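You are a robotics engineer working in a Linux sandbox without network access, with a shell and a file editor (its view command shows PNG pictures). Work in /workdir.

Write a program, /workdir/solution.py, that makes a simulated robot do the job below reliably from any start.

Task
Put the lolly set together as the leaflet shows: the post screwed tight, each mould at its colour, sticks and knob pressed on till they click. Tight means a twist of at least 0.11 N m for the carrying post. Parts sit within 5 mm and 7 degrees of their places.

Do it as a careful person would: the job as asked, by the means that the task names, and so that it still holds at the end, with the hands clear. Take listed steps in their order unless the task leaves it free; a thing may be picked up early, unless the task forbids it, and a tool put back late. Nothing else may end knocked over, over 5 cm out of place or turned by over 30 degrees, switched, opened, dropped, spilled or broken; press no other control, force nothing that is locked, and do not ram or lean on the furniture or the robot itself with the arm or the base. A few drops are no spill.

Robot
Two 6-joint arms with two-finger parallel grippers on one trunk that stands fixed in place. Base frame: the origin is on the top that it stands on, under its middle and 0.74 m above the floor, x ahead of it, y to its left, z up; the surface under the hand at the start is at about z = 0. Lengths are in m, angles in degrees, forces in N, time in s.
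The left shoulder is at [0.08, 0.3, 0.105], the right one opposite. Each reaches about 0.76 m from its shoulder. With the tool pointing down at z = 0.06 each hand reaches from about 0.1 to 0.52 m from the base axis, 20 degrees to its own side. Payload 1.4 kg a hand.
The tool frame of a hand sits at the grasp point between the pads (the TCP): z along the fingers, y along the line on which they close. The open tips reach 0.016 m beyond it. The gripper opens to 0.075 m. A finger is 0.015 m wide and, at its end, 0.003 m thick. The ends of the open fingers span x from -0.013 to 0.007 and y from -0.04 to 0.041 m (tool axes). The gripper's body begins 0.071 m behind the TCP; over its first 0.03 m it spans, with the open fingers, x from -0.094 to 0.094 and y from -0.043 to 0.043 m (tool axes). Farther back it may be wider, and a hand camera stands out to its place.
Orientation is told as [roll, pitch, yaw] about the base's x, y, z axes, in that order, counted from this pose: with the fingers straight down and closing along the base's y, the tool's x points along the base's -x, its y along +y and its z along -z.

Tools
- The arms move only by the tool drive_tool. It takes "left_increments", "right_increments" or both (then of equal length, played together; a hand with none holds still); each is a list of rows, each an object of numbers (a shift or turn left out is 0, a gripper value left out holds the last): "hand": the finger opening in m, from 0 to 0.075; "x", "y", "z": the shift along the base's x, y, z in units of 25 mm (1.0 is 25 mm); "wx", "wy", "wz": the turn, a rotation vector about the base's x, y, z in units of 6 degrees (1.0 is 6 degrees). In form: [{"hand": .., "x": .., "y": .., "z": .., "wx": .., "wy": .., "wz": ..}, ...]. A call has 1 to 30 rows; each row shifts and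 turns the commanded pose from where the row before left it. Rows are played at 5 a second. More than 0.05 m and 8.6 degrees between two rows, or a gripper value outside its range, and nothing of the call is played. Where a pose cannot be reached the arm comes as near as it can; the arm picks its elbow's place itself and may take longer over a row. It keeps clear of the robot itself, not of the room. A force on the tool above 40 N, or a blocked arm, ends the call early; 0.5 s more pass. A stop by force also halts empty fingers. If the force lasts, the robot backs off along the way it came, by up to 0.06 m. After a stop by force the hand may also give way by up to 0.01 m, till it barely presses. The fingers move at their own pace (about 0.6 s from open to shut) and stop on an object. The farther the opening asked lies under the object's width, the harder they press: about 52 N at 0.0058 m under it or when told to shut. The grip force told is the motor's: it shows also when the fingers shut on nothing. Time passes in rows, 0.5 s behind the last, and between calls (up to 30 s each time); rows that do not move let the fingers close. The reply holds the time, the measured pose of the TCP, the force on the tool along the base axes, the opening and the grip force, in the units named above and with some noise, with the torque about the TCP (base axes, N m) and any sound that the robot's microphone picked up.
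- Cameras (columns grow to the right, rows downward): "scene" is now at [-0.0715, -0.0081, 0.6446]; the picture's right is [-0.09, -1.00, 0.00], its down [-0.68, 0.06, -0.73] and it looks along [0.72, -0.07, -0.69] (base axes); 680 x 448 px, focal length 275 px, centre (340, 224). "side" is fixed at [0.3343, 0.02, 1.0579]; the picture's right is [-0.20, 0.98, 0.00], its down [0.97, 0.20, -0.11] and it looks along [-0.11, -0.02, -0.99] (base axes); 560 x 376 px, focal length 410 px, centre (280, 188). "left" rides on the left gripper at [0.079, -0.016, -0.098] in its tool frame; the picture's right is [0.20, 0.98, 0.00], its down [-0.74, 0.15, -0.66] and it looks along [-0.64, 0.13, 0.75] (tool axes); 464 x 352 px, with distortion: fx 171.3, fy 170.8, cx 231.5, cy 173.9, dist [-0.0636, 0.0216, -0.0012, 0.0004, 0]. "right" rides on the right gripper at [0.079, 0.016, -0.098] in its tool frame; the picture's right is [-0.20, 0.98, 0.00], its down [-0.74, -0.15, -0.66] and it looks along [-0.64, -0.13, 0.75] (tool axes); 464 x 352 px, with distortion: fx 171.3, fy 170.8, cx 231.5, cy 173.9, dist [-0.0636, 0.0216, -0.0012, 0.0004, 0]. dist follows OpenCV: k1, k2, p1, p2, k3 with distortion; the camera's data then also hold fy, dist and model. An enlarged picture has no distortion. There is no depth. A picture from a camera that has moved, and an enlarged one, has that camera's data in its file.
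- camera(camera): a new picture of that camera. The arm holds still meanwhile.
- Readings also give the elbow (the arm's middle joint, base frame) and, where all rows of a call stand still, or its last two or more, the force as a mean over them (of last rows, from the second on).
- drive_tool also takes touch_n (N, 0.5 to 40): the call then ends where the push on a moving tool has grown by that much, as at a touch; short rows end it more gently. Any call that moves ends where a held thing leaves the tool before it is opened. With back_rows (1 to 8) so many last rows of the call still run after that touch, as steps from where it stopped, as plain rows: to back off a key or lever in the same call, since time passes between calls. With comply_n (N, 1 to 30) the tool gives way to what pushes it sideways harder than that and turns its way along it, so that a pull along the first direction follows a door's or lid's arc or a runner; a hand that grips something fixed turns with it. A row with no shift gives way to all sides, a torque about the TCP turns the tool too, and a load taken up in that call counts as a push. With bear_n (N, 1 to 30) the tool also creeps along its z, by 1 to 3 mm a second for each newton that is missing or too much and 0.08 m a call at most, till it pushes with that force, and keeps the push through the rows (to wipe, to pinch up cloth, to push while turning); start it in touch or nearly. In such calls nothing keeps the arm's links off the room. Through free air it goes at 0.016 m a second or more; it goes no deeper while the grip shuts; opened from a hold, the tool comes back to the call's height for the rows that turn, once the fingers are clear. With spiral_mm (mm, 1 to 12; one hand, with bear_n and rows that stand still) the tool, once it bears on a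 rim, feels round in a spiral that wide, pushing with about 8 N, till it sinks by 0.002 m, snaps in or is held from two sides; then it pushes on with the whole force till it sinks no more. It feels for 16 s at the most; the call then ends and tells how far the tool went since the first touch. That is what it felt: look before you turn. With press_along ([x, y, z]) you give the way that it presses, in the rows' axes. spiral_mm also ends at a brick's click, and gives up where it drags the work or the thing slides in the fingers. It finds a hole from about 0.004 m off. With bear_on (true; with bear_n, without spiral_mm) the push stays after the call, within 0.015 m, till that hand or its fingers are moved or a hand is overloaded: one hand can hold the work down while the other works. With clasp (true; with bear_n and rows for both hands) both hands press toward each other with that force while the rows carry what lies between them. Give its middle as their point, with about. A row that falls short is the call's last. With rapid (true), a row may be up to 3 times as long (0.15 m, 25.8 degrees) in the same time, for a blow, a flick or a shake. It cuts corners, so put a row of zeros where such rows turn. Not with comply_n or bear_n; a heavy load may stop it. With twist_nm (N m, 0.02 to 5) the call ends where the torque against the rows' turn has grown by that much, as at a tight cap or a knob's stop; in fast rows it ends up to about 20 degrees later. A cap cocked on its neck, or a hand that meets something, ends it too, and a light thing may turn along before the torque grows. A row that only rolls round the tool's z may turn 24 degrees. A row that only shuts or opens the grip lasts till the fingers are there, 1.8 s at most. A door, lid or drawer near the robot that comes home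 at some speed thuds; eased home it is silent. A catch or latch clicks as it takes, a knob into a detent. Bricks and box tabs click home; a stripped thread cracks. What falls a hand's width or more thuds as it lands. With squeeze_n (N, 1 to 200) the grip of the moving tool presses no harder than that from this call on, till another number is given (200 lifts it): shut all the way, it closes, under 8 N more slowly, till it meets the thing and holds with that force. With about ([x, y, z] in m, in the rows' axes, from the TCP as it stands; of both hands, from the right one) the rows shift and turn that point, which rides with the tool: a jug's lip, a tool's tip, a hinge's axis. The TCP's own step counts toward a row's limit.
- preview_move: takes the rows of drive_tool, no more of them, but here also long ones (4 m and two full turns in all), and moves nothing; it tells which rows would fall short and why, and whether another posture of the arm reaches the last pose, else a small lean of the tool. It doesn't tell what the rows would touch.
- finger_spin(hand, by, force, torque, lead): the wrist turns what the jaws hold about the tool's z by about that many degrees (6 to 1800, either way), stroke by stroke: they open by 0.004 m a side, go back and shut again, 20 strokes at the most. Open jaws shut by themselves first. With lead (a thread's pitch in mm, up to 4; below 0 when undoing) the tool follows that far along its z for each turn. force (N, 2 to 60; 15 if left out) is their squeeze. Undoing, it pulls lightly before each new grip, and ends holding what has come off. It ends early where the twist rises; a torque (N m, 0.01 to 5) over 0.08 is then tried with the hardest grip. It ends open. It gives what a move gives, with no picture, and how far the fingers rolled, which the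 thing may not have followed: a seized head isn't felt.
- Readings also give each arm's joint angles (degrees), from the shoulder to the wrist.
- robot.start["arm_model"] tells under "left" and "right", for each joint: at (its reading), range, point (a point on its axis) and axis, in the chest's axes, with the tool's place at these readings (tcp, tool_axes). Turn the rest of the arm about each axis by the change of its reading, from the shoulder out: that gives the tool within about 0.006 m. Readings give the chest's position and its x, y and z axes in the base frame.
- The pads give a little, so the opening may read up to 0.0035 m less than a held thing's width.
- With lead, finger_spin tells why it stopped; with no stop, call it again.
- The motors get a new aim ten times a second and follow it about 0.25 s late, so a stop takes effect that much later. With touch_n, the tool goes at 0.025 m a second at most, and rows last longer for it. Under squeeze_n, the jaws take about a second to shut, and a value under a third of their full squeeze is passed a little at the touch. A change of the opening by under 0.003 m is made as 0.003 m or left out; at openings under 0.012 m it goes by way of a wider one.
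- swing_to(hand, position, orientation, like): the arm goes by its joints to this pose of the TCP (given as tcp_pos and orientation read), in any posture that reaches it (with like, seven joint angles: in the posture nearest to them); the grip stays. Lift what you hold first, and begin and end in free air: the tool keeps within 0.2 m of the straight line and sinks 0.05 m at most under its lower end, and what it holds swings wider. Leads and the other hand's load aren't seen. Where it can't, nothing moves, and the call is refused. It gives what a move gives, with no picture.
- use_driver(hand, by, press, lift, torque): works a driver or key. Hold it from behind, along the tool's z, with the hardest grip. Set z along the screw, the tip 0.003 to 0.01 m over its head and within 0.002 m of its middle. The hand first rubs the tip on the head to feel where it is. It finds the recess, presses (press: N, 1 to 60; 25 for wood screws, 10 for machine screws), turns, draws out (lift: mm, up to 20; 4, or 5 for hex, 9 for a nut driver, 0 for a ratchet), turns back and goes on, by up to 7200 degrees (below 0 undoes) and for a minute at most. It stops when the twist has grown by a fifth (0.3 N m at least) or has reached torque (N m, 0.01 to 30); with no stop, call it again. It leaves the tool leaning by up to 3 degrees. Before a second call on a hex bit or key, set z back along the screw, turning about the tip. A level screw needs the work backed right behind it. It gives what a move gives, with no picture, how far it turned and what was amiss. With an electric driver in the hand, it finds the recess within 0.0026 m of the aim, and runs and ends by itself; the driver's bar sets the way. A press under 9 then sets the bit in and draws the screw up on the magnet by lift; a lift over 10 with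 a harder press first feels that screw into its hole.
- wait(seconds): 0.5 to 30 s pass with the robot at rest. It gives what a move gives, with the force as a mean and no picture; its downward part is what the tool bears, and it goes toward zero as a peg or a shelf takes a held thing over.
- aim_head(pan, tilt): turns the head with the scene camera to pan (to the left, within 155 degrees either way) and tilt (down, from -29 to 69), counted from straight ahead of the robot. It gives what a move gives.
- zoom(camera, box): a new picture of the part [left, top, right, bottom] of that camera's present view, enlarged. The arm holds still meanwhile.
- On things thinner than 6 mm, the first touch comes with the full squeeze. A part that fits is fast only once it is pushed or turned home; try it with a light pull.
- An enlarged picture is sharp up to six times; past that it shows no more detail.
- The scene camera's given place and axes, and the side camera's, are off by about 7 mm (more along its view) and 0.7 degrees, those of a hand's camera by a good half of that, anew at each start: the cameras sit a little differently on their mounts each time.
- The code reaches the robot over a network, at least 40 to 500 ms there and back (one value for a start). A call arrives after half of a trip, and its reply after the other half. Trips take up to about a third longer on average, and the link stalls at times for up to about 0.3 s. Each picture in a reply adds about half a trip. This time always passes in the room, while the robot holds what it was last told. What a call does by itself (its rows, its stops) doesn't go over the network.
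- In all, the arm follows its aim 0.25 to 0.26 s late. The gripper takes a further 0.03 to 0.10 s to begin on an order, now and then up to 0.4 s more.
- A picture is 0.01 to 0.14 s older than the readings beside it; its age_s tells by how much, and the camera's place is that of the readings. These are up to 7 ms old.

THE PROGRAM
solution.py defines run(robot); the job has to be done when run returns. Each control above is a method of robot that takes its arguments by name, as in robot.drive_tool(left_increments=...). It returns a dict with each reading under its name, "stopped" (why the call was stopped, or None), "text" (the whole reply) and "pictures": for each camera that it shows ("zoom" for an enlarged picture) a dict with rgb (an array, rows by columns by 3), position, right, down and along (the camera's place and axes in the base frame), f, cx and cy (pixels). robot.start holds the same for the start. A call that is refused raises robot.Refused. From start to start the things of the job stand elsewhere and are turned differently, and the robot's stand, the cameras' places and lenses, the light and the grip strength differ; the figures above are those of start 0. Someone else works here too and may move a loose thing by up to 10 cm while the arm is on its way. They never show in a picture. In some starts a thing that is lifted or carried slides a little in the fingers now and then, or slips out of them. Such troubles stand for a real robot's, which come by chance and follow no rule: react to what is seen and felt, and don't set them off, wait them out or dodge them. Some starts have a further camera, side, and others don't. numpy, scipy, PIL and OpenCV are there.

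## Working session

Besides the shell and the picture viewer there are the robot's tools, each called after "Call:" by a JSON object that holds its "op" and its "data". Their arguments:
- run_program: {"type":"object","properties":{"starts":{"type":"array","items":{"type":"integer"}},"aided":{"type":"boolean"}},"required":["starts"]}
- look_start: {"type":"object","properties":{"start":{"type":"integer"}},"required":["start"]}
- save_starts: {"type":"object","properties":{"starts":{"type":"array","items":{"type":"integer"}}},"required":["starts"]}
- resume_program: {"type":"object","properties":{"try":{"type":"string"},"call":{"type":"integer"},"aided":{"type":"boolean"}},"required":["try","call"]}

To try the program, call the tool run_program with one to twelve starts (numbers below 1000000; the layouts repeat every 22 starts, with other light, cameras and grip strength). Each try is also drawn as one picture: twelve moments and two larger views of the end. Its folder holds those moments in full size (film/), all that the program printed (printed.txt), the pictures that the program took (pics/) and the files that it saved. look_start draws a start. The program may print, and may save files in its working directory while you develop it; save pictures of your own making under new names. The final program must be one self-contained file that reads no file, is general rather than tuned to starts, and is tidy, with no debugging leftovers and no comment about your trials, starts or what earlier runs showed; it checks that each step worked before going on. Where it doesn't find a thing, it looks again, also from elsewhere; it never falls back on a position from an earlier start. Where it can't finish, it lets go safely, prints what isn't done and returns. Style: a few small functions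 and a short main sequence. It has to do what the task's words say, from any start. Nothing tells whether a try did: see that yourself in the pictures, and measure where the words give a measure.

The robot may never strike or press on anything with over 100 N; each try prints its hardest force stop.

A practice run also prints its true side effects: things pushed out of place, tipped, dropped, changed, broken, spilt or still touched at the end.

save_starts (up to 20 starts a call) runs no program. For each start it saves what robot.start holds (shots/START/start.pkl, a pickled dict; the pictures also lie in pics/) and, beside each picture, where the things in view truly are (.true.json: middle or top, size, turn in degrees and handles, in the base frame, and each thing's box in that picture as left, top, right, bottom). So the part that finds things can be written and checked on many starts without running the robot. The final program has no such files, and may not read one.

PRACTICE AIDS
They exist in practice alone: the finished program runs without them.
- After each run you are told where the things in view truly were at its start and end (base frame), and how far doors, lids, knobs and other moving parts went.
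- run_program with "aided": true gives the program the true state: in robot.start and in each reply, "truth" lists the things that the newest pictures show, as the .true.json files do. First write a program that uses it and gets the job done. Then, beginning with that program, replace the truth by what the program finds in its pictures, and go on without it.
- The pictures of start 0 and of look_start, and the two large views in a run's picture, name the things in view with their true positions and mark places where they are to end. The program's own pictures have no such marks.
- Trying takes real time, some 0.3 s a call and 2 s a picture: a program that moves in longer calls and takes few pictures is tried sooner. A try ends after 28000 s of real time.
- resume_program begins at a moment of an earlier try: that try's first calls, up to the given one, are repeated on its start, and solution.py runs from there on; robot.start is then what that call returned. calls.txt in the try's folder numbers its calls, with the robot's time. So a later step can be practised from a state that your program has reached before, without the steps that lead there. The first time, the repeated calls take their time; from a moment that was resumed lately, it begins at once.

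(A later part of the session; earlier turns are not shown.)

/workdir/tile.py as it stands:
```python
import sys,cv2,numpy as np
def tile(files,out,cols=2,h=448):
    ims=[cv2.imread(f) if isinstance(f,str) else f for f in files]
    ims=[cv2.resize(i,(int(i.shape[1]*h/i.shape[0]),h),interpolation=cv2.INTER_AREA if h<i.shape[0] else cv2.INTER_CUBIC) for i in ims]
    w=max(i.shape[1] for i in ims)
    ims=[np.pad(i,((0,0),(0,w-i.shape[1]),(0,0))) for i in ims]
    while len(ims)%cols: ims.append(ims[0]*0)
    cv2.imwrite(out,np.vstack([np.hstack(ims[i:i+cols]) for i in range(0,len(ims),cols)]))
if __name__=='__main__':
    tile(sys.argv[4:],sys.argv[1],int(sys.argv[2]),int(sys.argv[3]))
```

View /tmp/a.png

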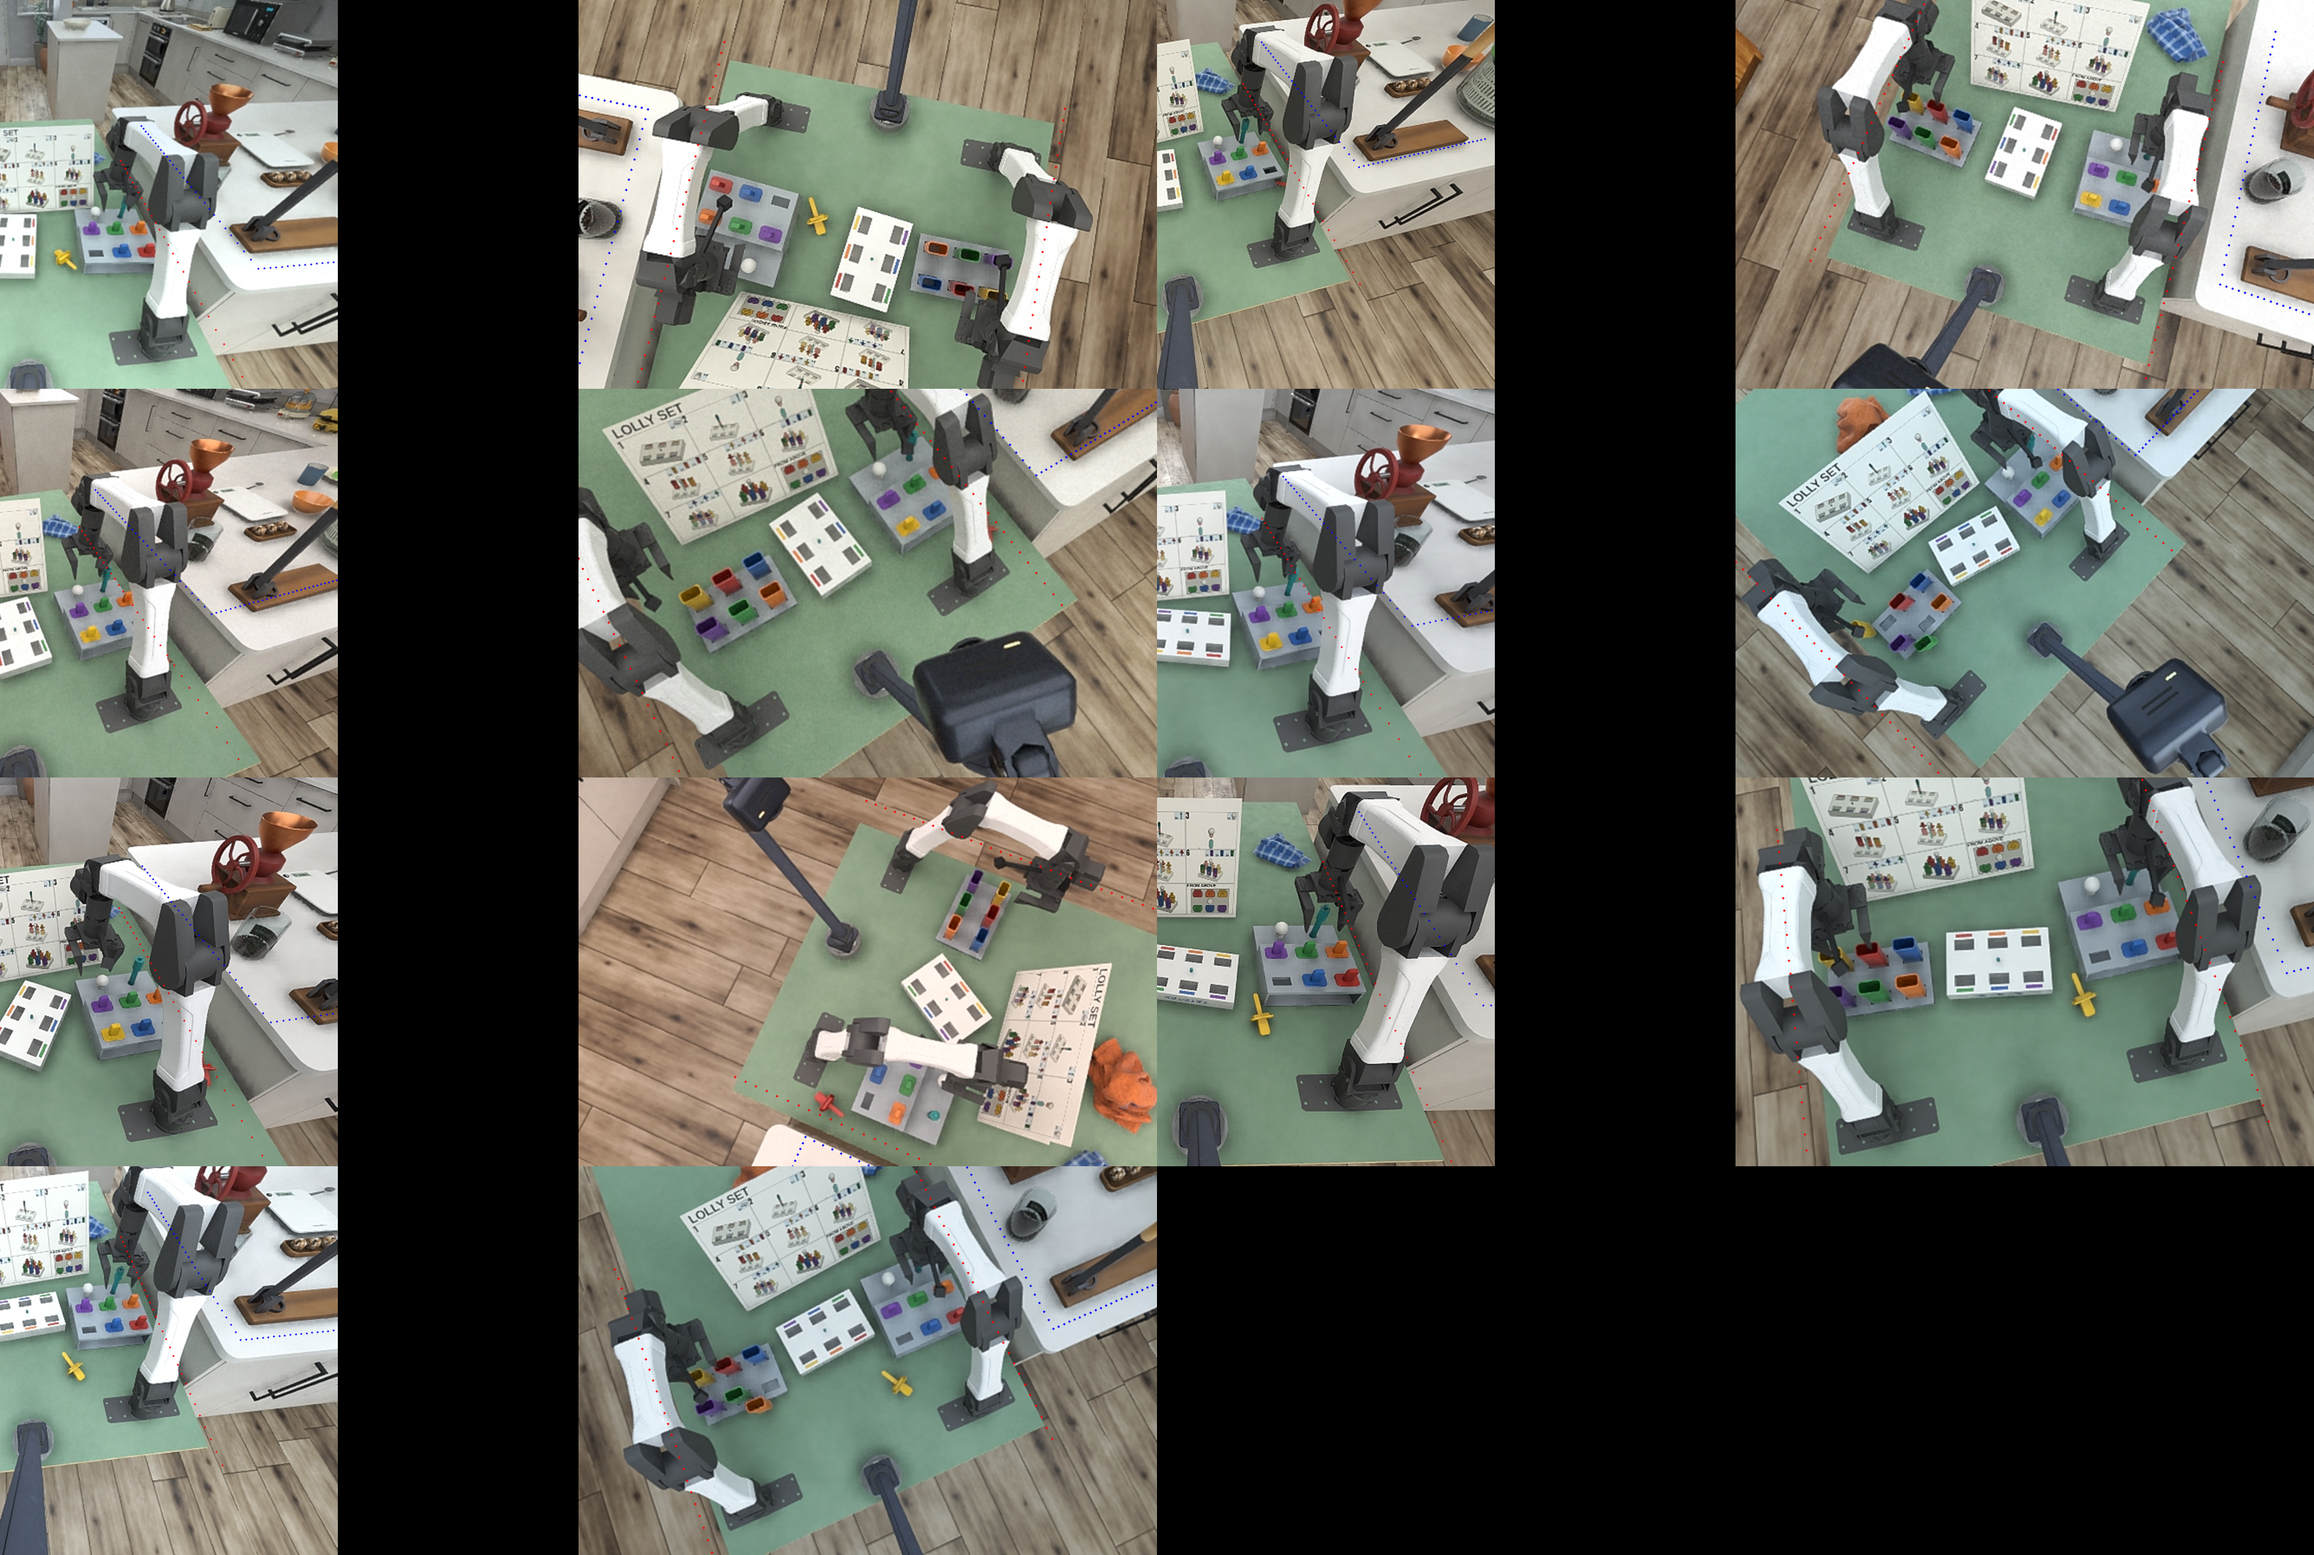

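```bash
cd /workdir && sed -n 1,22p runs/020_start4/log.txt | sed 's/  */ /g' | cut -c1-150; python3 tile.py /tmp/t.png 4 330 runs/020_start4/d00[234]*lost* runs/020_start7/d00[234]*lost*; cat /tmp/bash_jobs.1000/dcad378c1399/stdout
```

```text
 2.1 #1 slid l z201 [1.3 -0.0 -1.2 | -0.2 0.6 0.0] F[1.9 0.2 0.7] M[-0.06 0.04 0.02] dq[-0.11 -0.79 0.65 -0.47 -0.21 -0.01] w75.0 push 0
 9.7 #4 slid r z204 [0.7 -0.9 0.0 | 0.3 0.6 -0.0] F[3. 0.1 2.1] M[0. 0.08 0.04] dq[ 0.45 -0.57 0.7 -0.62 0.56 0.23] w75.0 push 0
 16.6 #9 > GET_BEARINGS 
 16.6 #9 > FREE_HAND left:None
 16.6 #9 > FREE_HAND right:None
 16.6 #11 fit locate 2.2s stand pic 1 share 1.00 n 515/516 moved [-0.1 0.1 0.2 | -0.1 -0.2 -0.1] vs truth [-2.8 2.5 0.3 | -0.1 -0.3 0.2]
 16.6 #15 LOCATE failed low rack 12 
 16.6 #15 fit lost low rack pic 3 share 0.60 n 63/105 moved [-1.3 1.7 -0.0 | -0.0 -0.0 2.8] vs truth 
 16.6 #16 fit locate 1.7s tall rack pic 4 share 0.88 n 171/194 moved [0.2 0.2 -0.1 | 0.1 0.3 0.0] vs truth [-5.8 2.3 -0.1 | 0.1 0.4 -0.1]
 16.6 #17 fit locate 1.5s post pic 5 share 0.94 n 120/127 moved [-0.4 0.4 -0.0 | 0.1 -0.0 -0.4] vs truth [-6.1 1.4 -0.7 | 0.2 0.3 2.2]
 16.6 #18 fit locate 6.4s knob pic 6 share 0.91 n 95/104 moved [-0.3 -0.1 0.0 | 0.0 -0.0 0.8] vs truth [-6.7 2.4 -0.2 | 0.1 0.4 1.5]
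 16.6 #19 fit locate 1.3s yellow mould pic 7 share 0.85 n 162/190 moved [-1.3 -1.0 0.0 | 0.1 -0.0 5.9] vs truth [-7.2 3.3 -0.0 | 0.0 0.1 -179.6]
 16.6 #20 fit locate 1.2s orange mould pic 8 share 0.79 n 161/204 moved [-0.8 -1.4 0.0 | -0.1 -0.1 18.1] vs truth [-7.0 2.8 0.0 | 0.1 -0.1 -179.8]
 16.6 #21 fit locate 1.3s red mould pic 9 share 0.83 n 161/194 moved [-1.7 -0.6 0.0 | -0.0 -0.1 -10.8] vs truth [-7.0 3.1 -0.0 | 0.1 -0.0 -179.5]
 16.6 #22 fit locate 1.9s yellow stick pic 10 share 0.95 n 93/98 moved [0.6 -0.3 -0.0 | 0.1 0.1 0.5] vs truth [-6.8 2.1 -0.1 | 0.2 0.5 0.2]
 16.6 #23 fit locate 1.8s orange stick pic 11 share 1.00 n 105/105 moved [0.3 -0.3 -0.0 | 0.2 0.1 -1.1] vs truth [-6.3 1.6 -0.6 | 0.3 0.5 0.4]
 16.6 #24 fit locate 1.7s red stick pic 12 share 1.00 n 102/102 moved [0.3 -0.3 -0.0 | 0.1 0.0 -0.7] vs truth [-7.5 2.2 -0.1 | 0.2 0.4 0.7]
 16.6 #25 fit locate 1.4s purple mould pic 13 share 0.87 n 178/204 moved [-0.3 0.1 0.0 | 0.1 -0.1 -0.7] vs truth [-7.6 3.6 0.0 | 0.2 0.2 -179.5]
 16.6 #26 fit locate 1.4s blue mould pic 14 share 0.90 n 166/184 moved [-0.5 -0.5 0.0 | -0.0 -0.1 -11.6] vs truth [-7.0 3.0 0.0 | 0.1 -0.1 -179.7]
 16.6 #27 fit locate 1.3s green mould pic 15 share 0.70 n 138/198 moved [-1.2 -0.9 0.0 | 0.1 -0.1 4.7] vs truth [-7.1 2.9 -0.0 | 0.1 0.1 -179.6]
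 16.6 #28 fit locate 1.8s purple stick pic 16 share 0.98 n 113/115 moved [0.5 -0.1 -0.0 | 0.1 0.1 -0.6] vs truth [-6.5 2.5 -0.6 | 0.2 0.5 0.3]
 16.6 #29 fit locate 1.8s blue stick pic 17 share 0.99 n 91/92 moved [0.4 -0.1 -0.0 | 0.1 0.1 0.2] vs truth [-7.7 2.1 -0.0 | 0.2 0.5 0.2]
2
```

View /tmp/t.png

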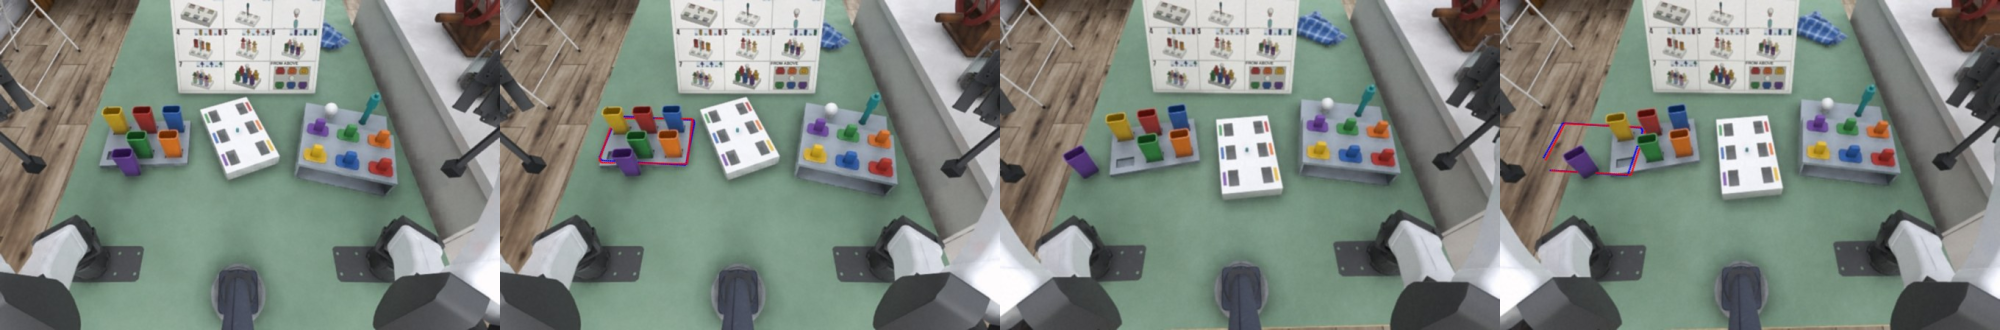

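```bash
cd /workdir; cat /tmp/bash_jobs.1000/dcad378c1399/stdout | tail -30; cat /tmp/bash_jobs.1000/dcad378c1399/rc 2>/dev/null; wc -l src/*.py; cat build.sh
```

```text
2
27
40 40
-0.6091884659737685 -0.6613194967237911 [39.54 18.66  4.66 46.52 26.91  7.24 42.36 22.65  5.99]
[0.69 0.87 0.68 0.83 0.82 0.67 0.62 0.67 0.65 0.68 0.92 0.75 0.9  0.62
 0.77 0.88 0.74 0.72 0.91 0.64 0.97 0.84 0.98 0.9  0.87 0.84 0.97 0.89
 0.82 0.97 0.96 0.83 0.94 0.77 0.83 0.83 0.95 0.92 0.83 0.85]
[0.67 0.95 0.71 0.82 0.81 0.77 0.74 0.84 0.72 0.72 0.78 0.81 0.93 0.75
 0.83 0.95 0.85 0.82 0.94 0.76 0.98 0.84 0.95 0.83 0.88 0.87 0.98 0.92
 0.83 0.96 0.97 0.87 0.96 0.82 0.84 0.84 0.94 0.91 0.84 0.84]
0
   175 src/arm.py
    85 src/calibrate.py
    68 src/cell.py
    38 src/devkit.py
    38 src/exp1.py
    33 src/exp10.py
    49 src/exp11.py
    25 src/exp12.py
    36 src/exp2.py
    34 src/exp3.py
    12 src/exp4.py
    14 src/exp5.py
    29 src/exp6.py
    27 src/exp7.py
    39 src/exp8.py
    15 src/exp9.py
    38 src/expbase.py
    66 src/expkit.py
   225 src/fit.py
    74 src/grips.py
   135 src/kin.py
   112 src/main.py
   247 src/plan.py
   103 src/room.py
   231 src/skills.py
   241 src/survey.py
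    51 src/things.py
  2240 total
#!/bin/bash
# usage: build.sh exp6  -> library + dev kit + experiment
cd /workdir; cat src/kin.py src/fit.py src/things.py src/arm.py src/room.py src/grips.py src/cell.py src/survey.py src/calibrate.py src/plan.py src/skills.py $(for f in "$@"; do echo src/$f.py; done) > solution.py; python -m py_compile solution.py
```

```bash
cd /workdir; cat src/kin.py src/fit.py src/things.py
```

```text
import collections
import functools
import itertools

import cv2
import numpy as np
from scipy.optimize import least_squares
from scipy.sparse import coo_matrix
from scipy.sparse.csgraph import dijkstra
from scipy.spatial import ConvexHull, cKDTree
from scipy.spatial.distance import cdist
from scipy.spatial.transform import Rotation

# ---------------------------------------------------------------- geometry

UP = np.array([0.0, 0.0, 1.0])


def unit(v):
    v = np.asarray(v, float)
    return v / np.maximum(np.linalg.norm(v, axis=-1, keepdims=True), 1e-12)


def rot(vector):
    """Rotation matrix of a rotation vector in radians."""
    return cv2.Rodrigues(np.asarray(vector, float))[0]


def rotvec(t):
    return Rotation.from_matrix(t[:3, :3]).as_rotvec()


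def pose(position=(0, 0, 0), rotation=None):
    t = np.eye(4)
    t[:3, 3] = position
    if rotation is not None:
        t[:3, :3] = rotation[:3, :3]
    return t


def shift(x=0.0, y=0.0, z=0.0):
    return pose((x, y, z))


def raised(t, height):
    return shift(z=height) @ t


def turn(axis, degrees):
    i = "xyz".index(axis)
    j, k = (i + 1) % 3, (i + 2) % 3
    t, a = np.eye(4), np.radians(degrees)
    t[j, j] = t[k, k] = np.cos(a)
    t[k, j], t[j, k] = np.sin(a), -np.sin(a)
    return t


def inv(t):
    return pose(-t[:3, :3].T @ t[:3, 3], t[:3, :3].T)


def apply(t, points):
    return np.asarray(points, float) @ t[:3, :3].T + t[:3, 3]


def step_between(a, b):
    """Shift (m) and turn (rad), along the base's axes, that take pose a to pose b."""
    return np.r_[b[:3, 3] - a[:3, 3], rotvec(b[:3, :3] @ a[:3, :3].T)]


def stepped(a, step):
    return pose(a[:3, 3] + step[:3], rot(step[3:]) @ a[:3, :3])


def yaw_of(t):
    return np.degrees(np.arctan2(t[1, 0], t[0, 0]))


def tilt_of(t):
    return np.degrees(np.arccos(np.clip(t[2, 2], -1, 1)))


def wrap(degrees, period=360):
    return (degrees + period / 2) % period - period / 2


DOWN = turn("y", 180)

# ---------------------------------------------------------------- arm model

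UPPER_ARM, FOREARM, WRIST_DROP = 0.264, (0.245, 0.06), 0.074
SHOULDER = shift(0.02, 0, 0.105)
FLANGE = shift(-0.044, 0, -0.1663) @ DOWN
JOINT_RANGE = np.array([[-148, 148], [-88, 118], [2, 175], [-88, 88], [-88, 88], [-118, 118]], float)


def link_frames(base, q):
    """Frames of shoulder, elbow, wrist, wrist centre and tool at the joint angles q (degrees)."""
    shoulder = base @ turn("z", q[0]) @ SHOULDER @ turn("y", q[1])
    elbow = shoulder @ shift(z=UPPER_ARM) @ turn("y", q[2] - 90)
    wrist = elbow @ shift(FOREARM[0], 0, FOREARM[1]) @ turn("y", q[3] - 90)
    centre = wrist @ shift(z=-WRIST_DROP) @ turn("x", -q[4])
    return shoulder, elbow, wrist, centre, centre @ turn("z", -q[5]) @ FLANGE


def forward(base, q):
    return link_frames(base, q)[-1]


def inverse(base, tool):
    """Joint angles for a pose of the tool; None where it lies beyond the arm's length."""
    centre = inv(base) @ tool @ inv(FLANGE)
    yaw = np.degrees(np.arctan2(centre[1, 3], centre[0, 3]))
    m = inv(SHOULDER) @ turn("z", -yaw) @ centre
    pitch = np.arctan2(m[0, 2], m[2, 2])
    x, z = m[0, 3] + WRIST_DROP * np.sin(pitch), m[2, 3] + WRIST_DROP * np.cos(pitch)
    fore = np.hypot(*FOREARM)
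    c = (x * x + z * z - UPPER_ARM ** 2 - fore ** 2) / (2 * UPPER_ARM * fore)
    if abs(c) >= 1:
        return None
    bend = np.arccos(c)
    lean = np.arctan2(x, z) - np.arctan2(fore * np.sin(bend), UPPER_ARM + fore * c)
    elbow = bend + np.arctan2(FOREARM[1], FOREARM[0])
    angles = [lean, elbow, pitch + np.pi - lean - elbow, np.arcsin(m[1, 2]), -np.arctan2(m[1, 0], m[1, 1])]
    return np.r_[yaw, wrap(np.degrees(angles))]


def margin(q):
    """Degrees that the joints keep from their ends."""
    return -90.0 if q is None else np.minimum(q - JOINT_RANGE[:, 0], JOINT_RANGE[:, 1] - q).min()


def read_pose(reply, side):
    r = Rotation.from_euler("xyz", reply[side + "_orientation"], degrees=True).as_matrix()
    return pose(reply[side + "_tcp_pos"], r @ DOWN[:3, :3])

# ---------------------------------------------------------------- shapes and how they are fitted to pictures


def box(x, y, z):
    return np.array([(a, b, c) for a in x for b in y for c in z], float)


def ring(radius, z, sides=24):
    a = 2 * np.pi * np.arange(sides) / sides
    return np.c_[radius * np.cos(a), radius * np.sin(a), np.full(sides, z)]


def oblong(length, width, z, corner=0.0, at=(0, 0)):
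    """Outline, counter-clockwise, of a level rectangle with rounded corners."""
    points = []
    for k, (sx, sy) in enumerate([(1, 1), (-1, 1), (-1, -1), (1, -1)]):
        for a in np.linspace(0, np.pi / 2, 5 if corner else 1) + k * np.pi / 2:
            points.append((at[0] + sx * (length / 2 - corner) + corner * np.cos(a),
                           at[1] + sy * (width / 2 - corner) + corner * np.sin(a), z))
    return np.array(points)


def along(a, b, spacing):
    n = max(1, int(round(np.linalg.norm(b - a) / spacing)))
    return a + (b - a) * ((np.arange(n) + 0.5) / n)[:, None]


def dotted(triangle, spacing):
    n = int(np.linalg.norm(triangle - np.roll(triangle, 1, 0), axis=1).max() / spacing) + 1
    i, j = np.triu_indices(n + 1)
    return np.c_[i, j - i, n - j] / n @ triangle


def thinned(points, spacing):
    return points[np.unique(np.round(points / spacing), axis=0, return_index=True)[1]]


class Shape:
    """A thing as convex pieces (mm), with the outlines of its bright top faces (holes run clockwise)."""

    def __init__(self, pieces, faces=(), spacing=3.0, silhouette=True):
        self.pieces = [np.vstack(p) / 1000 for p in pieces]
        self.planes, edges, skin = [], [], []
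        for corners in self.pieces:
            hull = ConvexHull(corners)
            skin += [dotted(corners[triangle], spacing / 1500) for triangle in hull.simplices]
            self.planes.append(np.unique(hull.equations.round(7), axis=0))
            for i, neighbours in enumerate(hull.neighbors):
                for k, j in enumerate(neighbours):
                    n, m = hull.equations[i, :3], hull.equations[j, :3]
                    if j > i and n @ m < 0.99999:
                        a, b = corners[np.delete(hull.simplices[i], k)]
                        edges += [(p, unit(b - a), n, m, n + m) for p in along(a, b, spacing / 1000)]
        self.skin = thinned(np.vstack(skin), max(spacing, 3) / 1000)
        edges = edges if silhouette else []
        self.drawn = np.zeros(len(edges), bool)
        for outline in faces:
            for a, b in zip(outline / 1000, np.roll(outline, -1, 0) / 1000):
                t = unit(b - a)
                edges += [(p, t, UP, -UP, np.cross(t, UP)) for p in along(a, b, spacing / 1000)]
        self.drawn = np.r_[self.drawn, np.ones(len(edges) - len(self.drawn), bool)]
        if edges:
            self.points, self.tangents, self.first, self.second, self.outward = map(np.array, zip(*edges))
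        self.corners, self.tree = np.vstack(self.pieces), cKDTree(self.skin)
        self.low, self.high = self.corners.min(0), self.corners.max(0)
        self.centre = (self.low + self.high) / 2
        self.radius = np.linalg.norm(self.corners - self.centre, axis=1).max()

    def gap(self, points, most):
        """How near points in the shape's own frame come to its skin, up to the most that matters."""
        near = points[((points > self.low - most) & (points < self.high + most)).all(1)]
        return min(most, self.tree.query(near, distance_upper_bound=most)[0].min()) if len(near) else most

    def distance(self, points):
        """How far points in the shape's own frame lie outside it, at the least."""
        return np.min([(points @ p[:, :3].T + p[:, 3]).max(1) for p in self.planes], axis=0)

    def hides(self, eye, points, grow):
        """Which points the shape, grown by so much, hides from the eye (all in its own frame)."""
        hidden = np.zeros(len(points), bool)
        for p in self.planes:
            start = p[:, :3] @ eye + p[:, 3] - grow
            rate = (points - eye) @ p[:, :3].T
            t = -start / np.where(np.abs(rate) < 1e-12, 1e-12, rate)
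            enter = np.where(rate < 0, t, 0).max(1)
            hidden |= enter < np.where(rate >= 0, t, 1).min(1)
        return hidden


class View:
    """A picture without distortion, and the camera's frame in the base's."""

    def __init__(self, picture, frame, white=1.0):
        self.rgb = cv2.GaussianBlur((picture["rgb"] / white).astype(np.float32), (0, 0), 0.8)
        self.f, self.middle = picture["f"], np.array([picture["cx"], picture["cy"]]) - 0.5
        self.size = np.array(self.rgb.shape[1::-1])
        self.frame = frame
        self.blockers = []
        self.maps = {}

    def project(self, points):
        p = apply(inv(self.frame), points)
        return p[..., :2] / np.maximum(p[..., 2:], 1e-3) * self.f + self.middle

    def rays(self, pixels):
        p = (np.asarray(pixels, float) - self.middle) / self.f
        return np.concatenate([p, np.ones_like(p[..., :1])], -1) @ self.frame[:3, :3].T

    def on_level(self, pixels, z):
        rays, eye = self.rays(pixels), self.frame[:3, 3]
        return eye + rays * (z - eye[2]) / np.minimum(rays[..., 2:], -1e-3)

    def likeness(self, colour):
        if colour not in self.maps:
            self.maps[colour] = likeness(self.rgb, colour).astype(np.float32)
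        return self.maps[colour]


def sample(image, pixels):
    p = pixels.astype(np.float32)
    return cv2.remap(image, p[..., 0], p[..., 1], cv2.INTER_LINEAR, borderMode=cv2.BORDER_REPLICATE)


def visible_edges(view, shape, at):
    """Points of the shape's outline that the view shows: index, place, pixel and outward direction."""
    eye = apply(inv(at), view.frame[:3, 3])
    to_eye = eye - shape.points
    front, back = (shape.first * to_eye).sum(1) > 0, (shape.second * to_eye).sum(1) > 0
    index = np.flatnonzero(np.where(shape.drawn, front, front != back))
    local = shape.points[index]
    points = apply(at, local)
    pixels = view.project(points)
    keep = ((pixels > 3) & (pixels < view.size - 4)).all(1)
    beside = local + unit(shape.outward[index]) * 2e-4
    behind = eye + (beside - eye) * np.where(shape.drawn[index], 0.995, 3.0)[:, None]
    keep &= ~shape.hides(eye, behind, 0.0)
    for other, place, grow in view.blockers:
        to_other = inv(place)
        keep &= ~other.hides(apply(to_other, view.frame[:3, 3]), apply(to_other, points), grow)
    index, points, pixels = index[keep], points[keep], pixels[keep]
    tangent = view.project(points + shape.tangents[index] @ at[:3, :3].T * 1e-3) - pixels
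    outward = view.project(points + shape.outward[index] @ at[:3, :3].T * 1e-3) - pixels
    normals = unit(tangent[:, ::-1] * (1, -1))
    return index, points, pixels, normals * np.where((normals * outward).sum(1) < 0, -1, 1)[:, None]


def best_offset(view, colour, pixels, normals, reach):
    """The shift of the whole outline, in pixels, that lays it best on the edges of that colour."""
    stride = max(2.0, reach / 16)
    soft = cv2.GaussianBlur(view.likeness(colour) if colour else view.rgb, (0, 0), stride * 0.8)
    grid = np.arange(-reach, reach + 1e-6, stride)
    offsets = np.stack(np.meshgrid(grid, grid), -1).reshape(-1, 1, 2)
    few = slice(None, None, max(1, len(pixels) // 200))
    p, n = pixels[few] + offsets, normals[few] * stride * 1.5
    fall = sample(soft, p - n) - sample(soft, p + n)
    score = np.clip(fall if colour else np.linalg.norm(fall, axis=2) / 100, -0.1, 0.4).mean(1)
    return offsets[np.argmax(score * (1 - 0.15 * (offsets[:, 0] ** 2).sum(1) / reach ** 2)), 0]


def nearest_edges(view, colour, pixels, normals, drawn, reach):
    """For each point of an outline, how far out the picture's edge lies, and how clear it is (0 to 1)."""
    s = np.arange(-int(reach) - 4, int(reach) + 5, dtype=float)
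    line = pixels[:, None] + normals[:, None] * s[:, None]
    rgb = sample(view.rgb, line)
    slope = np.linalg.norm(rgb[:, 2:] - rgb[:, :-2], axis=2)
    a, b, c = slope[:, 2:-4], slope[:, 3:-3], slope[:, 4:-2]
    clear = np.clip(b / 14, 0, 1) * (b >= a) * (b > c)
    if colour:
        like, inner, outer = sample(view.likeness(colour), line), rgb[:, 1:-7].sum(2), rgb[:, 7:-1].sum(2)
        darker = np.clip(6 * (inner - outer) / (inner + 30), 0, 1) * (like[:, 2:-6] > 0.3)
        clear *= np.maximum(darker * drawn[:, None], np.clip(2 * (like[:, 1:-7] - like[:, 7:-1]), 0, 1))
    else:
        clear *= b > 7
    s = s[4:-4]
    best = np.argmax(clear * np.sqrt(b) / (1 + (s / reach) ** 2), axis=1)
    a, b, c, clear = (v[np.arange(len(best)), best] for v in (a, b, c, clear))
    return s[best] + np.clip(0.5 * (c - a) / np.maximum(2 * b - a - c, 1e-3), -0.5, 0.5), clear


class Fit:
    """Where a thing is, how many points of its outline are in view, and how many of them were found."""

    def __init__(self, at, shown, count):
        self.at, self.shown, self.count, self.share = at, shown, count, count / max(shown, 1)

    def hidden(self):
        return self.shown < 25

    def merit(self):
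        return self.count / (self.shown + 25)


def fit(views, shape, colour, guess, slack, pivot=None, search=0.0, reach=0.004):
    """Move the shape from its guessed pose till its outline lies on the edges that the views show.

    Without a colour any edge counts. slack is how far the guess may be off (mm and degrees), along and about the
    axes of the frame pivot."""
    pivot = guess @ pose(shape.centre) if pivot is None else pivot
    held, moved = inv(pivot) @ guess, np.zeros(6)
    prior = np.diag(1 / np.r_[np.array(slack[:3]) / 1000, np.radians(slack[3:])] ** 2)
    rounds = ([None] if search else []) + list(np.geomspace(reach, 0.0007, 9))
    for wide in rounds:
        frame = pivot @ pose(moved[:3], rot(moved[3:]))
        matrix, vector, shown, count = prior.copy(), -prior @ moved, 0, 0
        for view in views:
            index, points, pixels, normals = visible_edges(view, shape, frame @ held)
            if len(index) < 4:
                continue
            scale = view.f / np.median(apply(inv(view.frame), points)[:, 2])
            if wide is None:
                miss = normals @ best_offset(view, colour, pixels, normals, search * scale)
                weight = np.full(len(miss), 0.02)
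            else:
                span = max(2.5, wide * scale)
                miss, clear = nearest_edges(view, colour, pixels, normals, shape.drawn[index], span)
                weight = 0.25 * clear / (1 + (3 * miss / span) ** 2) ** 2 / max(1.0, span / 3)
                shown, count = shown + len(miss), count + np.sum((clear > 0.2) & (np.abs(miss) < span * 0.6))
            axes = pivot[:3, :3].T
            moves = [np.tile(a, (len(points), 1)) for a in axes] + [np.cross(a, points - frame[:3, 3]) for a in axes]
            slopes = ((view.project(points + 1e-5 * np.array(moves)) - pixels) * normals).sum(2) / 1e-5
            matrix += (slopes * weight) @ slopes.T
            vector += (slopes * weight) @ miss
        moved += np.linalg.solve(matrix, vector)
    return Fit(pivot @ pose(moved[:3], rot(moved[3:])) @ held, shown, count)

# ---------------------------------------------------------------- the things of the job (mm) and the robot's body

COLUMN, ROW, DECK, POCKET_FLOOR, STUD_TOP = 72, 40, 34, 6, 46
POCKETS = {"red": (-COLUMN, ROW), "orange": (0, ROW), "yellow": (COLUMN, ROW),
           "green": (-COLUMN, -ROW), "blue": (0, -ROW), "purple": (COLUMN, -ROW)}
STAND = Shape([[box((-110, 110), (-70, 70), (0, DECK))]],
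              [oblong(220, 140, DECK)] + [oblong(43, 24.7, DECK, at=p)[::-1] for p in POCKETS.values()]
              + [oblong(36, 8, DECK + 0.2, at=(x, y * 61 / ROW))[::-1] for x, y in POCKETS.values()],
              spacing=4, silhouette=False)
MOULD = Shape([[oblong(38.5, 20, 0, 4.6), oblong(46, 26.8, 88, 7)]], [oblong(41.8, 22.6, 88, 5.6)[::-1]], spacing=2)
STICK = Shape([[oblong(23.6, 11.9, 1, 2.6), oblong(23.6, 11.9, 33.7, 2.6), oblong(17.2, 8.8, 39, 2.5)],
               [oblong(53, 34, 0, 9), oblong(53, 34, 3, 9)],
               [oblong(41, 21.5, 1, 6), oblong(41, 21.5, -4, 6), oblong(37, 18, -6.5, 5)],
               [oblong(11, 3.2, 0, 1), oblong(11, 3.2, -51.8, 1), oblong(6.2, 3.2, -56, 1)]], spacing=1.5)
POST = Shape([[ring(7.8, 0), ring(7.8, 95)], [ring(12.75, 94.4, 8), ring(12.75, 124.6, 8)],
              [ring(4.8, 124), ring(4.8, 134.4), ring(3.4, 135.8)]], spacing=2)
KNOB = Shape([[ring(17 * np.cos(a), 28 + 17 * np.sin(a), 20) for a in np.linspace(-1.4, 1.4, 11)],
              [ring(11.2, 0, 20), ring(11.2, 13.5, 20)]], spacing=1.5)
LOW_RACK = Shape([[box((-110, 110), (-70, 70), (0, 14))]], spacing=5)
TALL_RACK = Shape([[box((-110, 110), (-115, 25), (0, 64))], [box((-110, 110), (24, 115), (0, 34))]], spacing=5)

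# Hue, half the width of its band, and least saturation.
HUES = {"red": (1, 13, 0.4), "orange": (25, 11, 0.5), "yellow": (45, 12, 0.5), "green": (127, 30, 0.38),
        "teal": (182, 20, 0.4), "blue": (217, 16, 0.42), "purple": (270, 28, 0.3)}


def likeness(rgb, colour):
    """How much each pixel of a white-balanced picture looks like the colour, from 0 to 1."""
    hue, saturation, value = cv2.split(cv2.cvtColor(rgb, cv2.COLOR_RGB2HSV))
    if colour == "white":
        low = rgb.min(2)
        return np.clip(low / np.percentile(low, 98), 0, 1) ** 2
    middle, width, least = HUES[colour]
    return (np.clip(2.5 - 2 * np.abs(wrap(hue - middle)) / width, 0, 1)
            * np.clip(0.5 + (saturation - least) / 0.2, 0, 1) * np.clip((value - 12) / 15, 0, 1))


def white_of(rgb):
    """The colour cast of a picture, from the brightest pixels that are not clipped."""
    pixels = rgb.reshape(-1, 3).astype(np.float32)
    pixels = pixels[pixels.max(1) < 250]
    white = pixels[pixels.min(1) >= np.percentile(pixels.min(1), 94)].mean(0)
    return white / white.mean()


SHAPES = {"stand": STAND, "post": POST, "knob": KNOB, "low rack": LOW_RACK, "tall rack": TALL_RACK}
COLOURS = {"stand": "white", "post": "teal", "knob": None, "low rack": None, "tall rack": None}
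for _colour in POCKETS:
    SHAPES[_colour + " mould"], SHAPES[_colour + " stick"] = MOULD, STICK
    COLOURS[_colour + " mould"] = COLOURS[_colour + " stick"] = _colour
```

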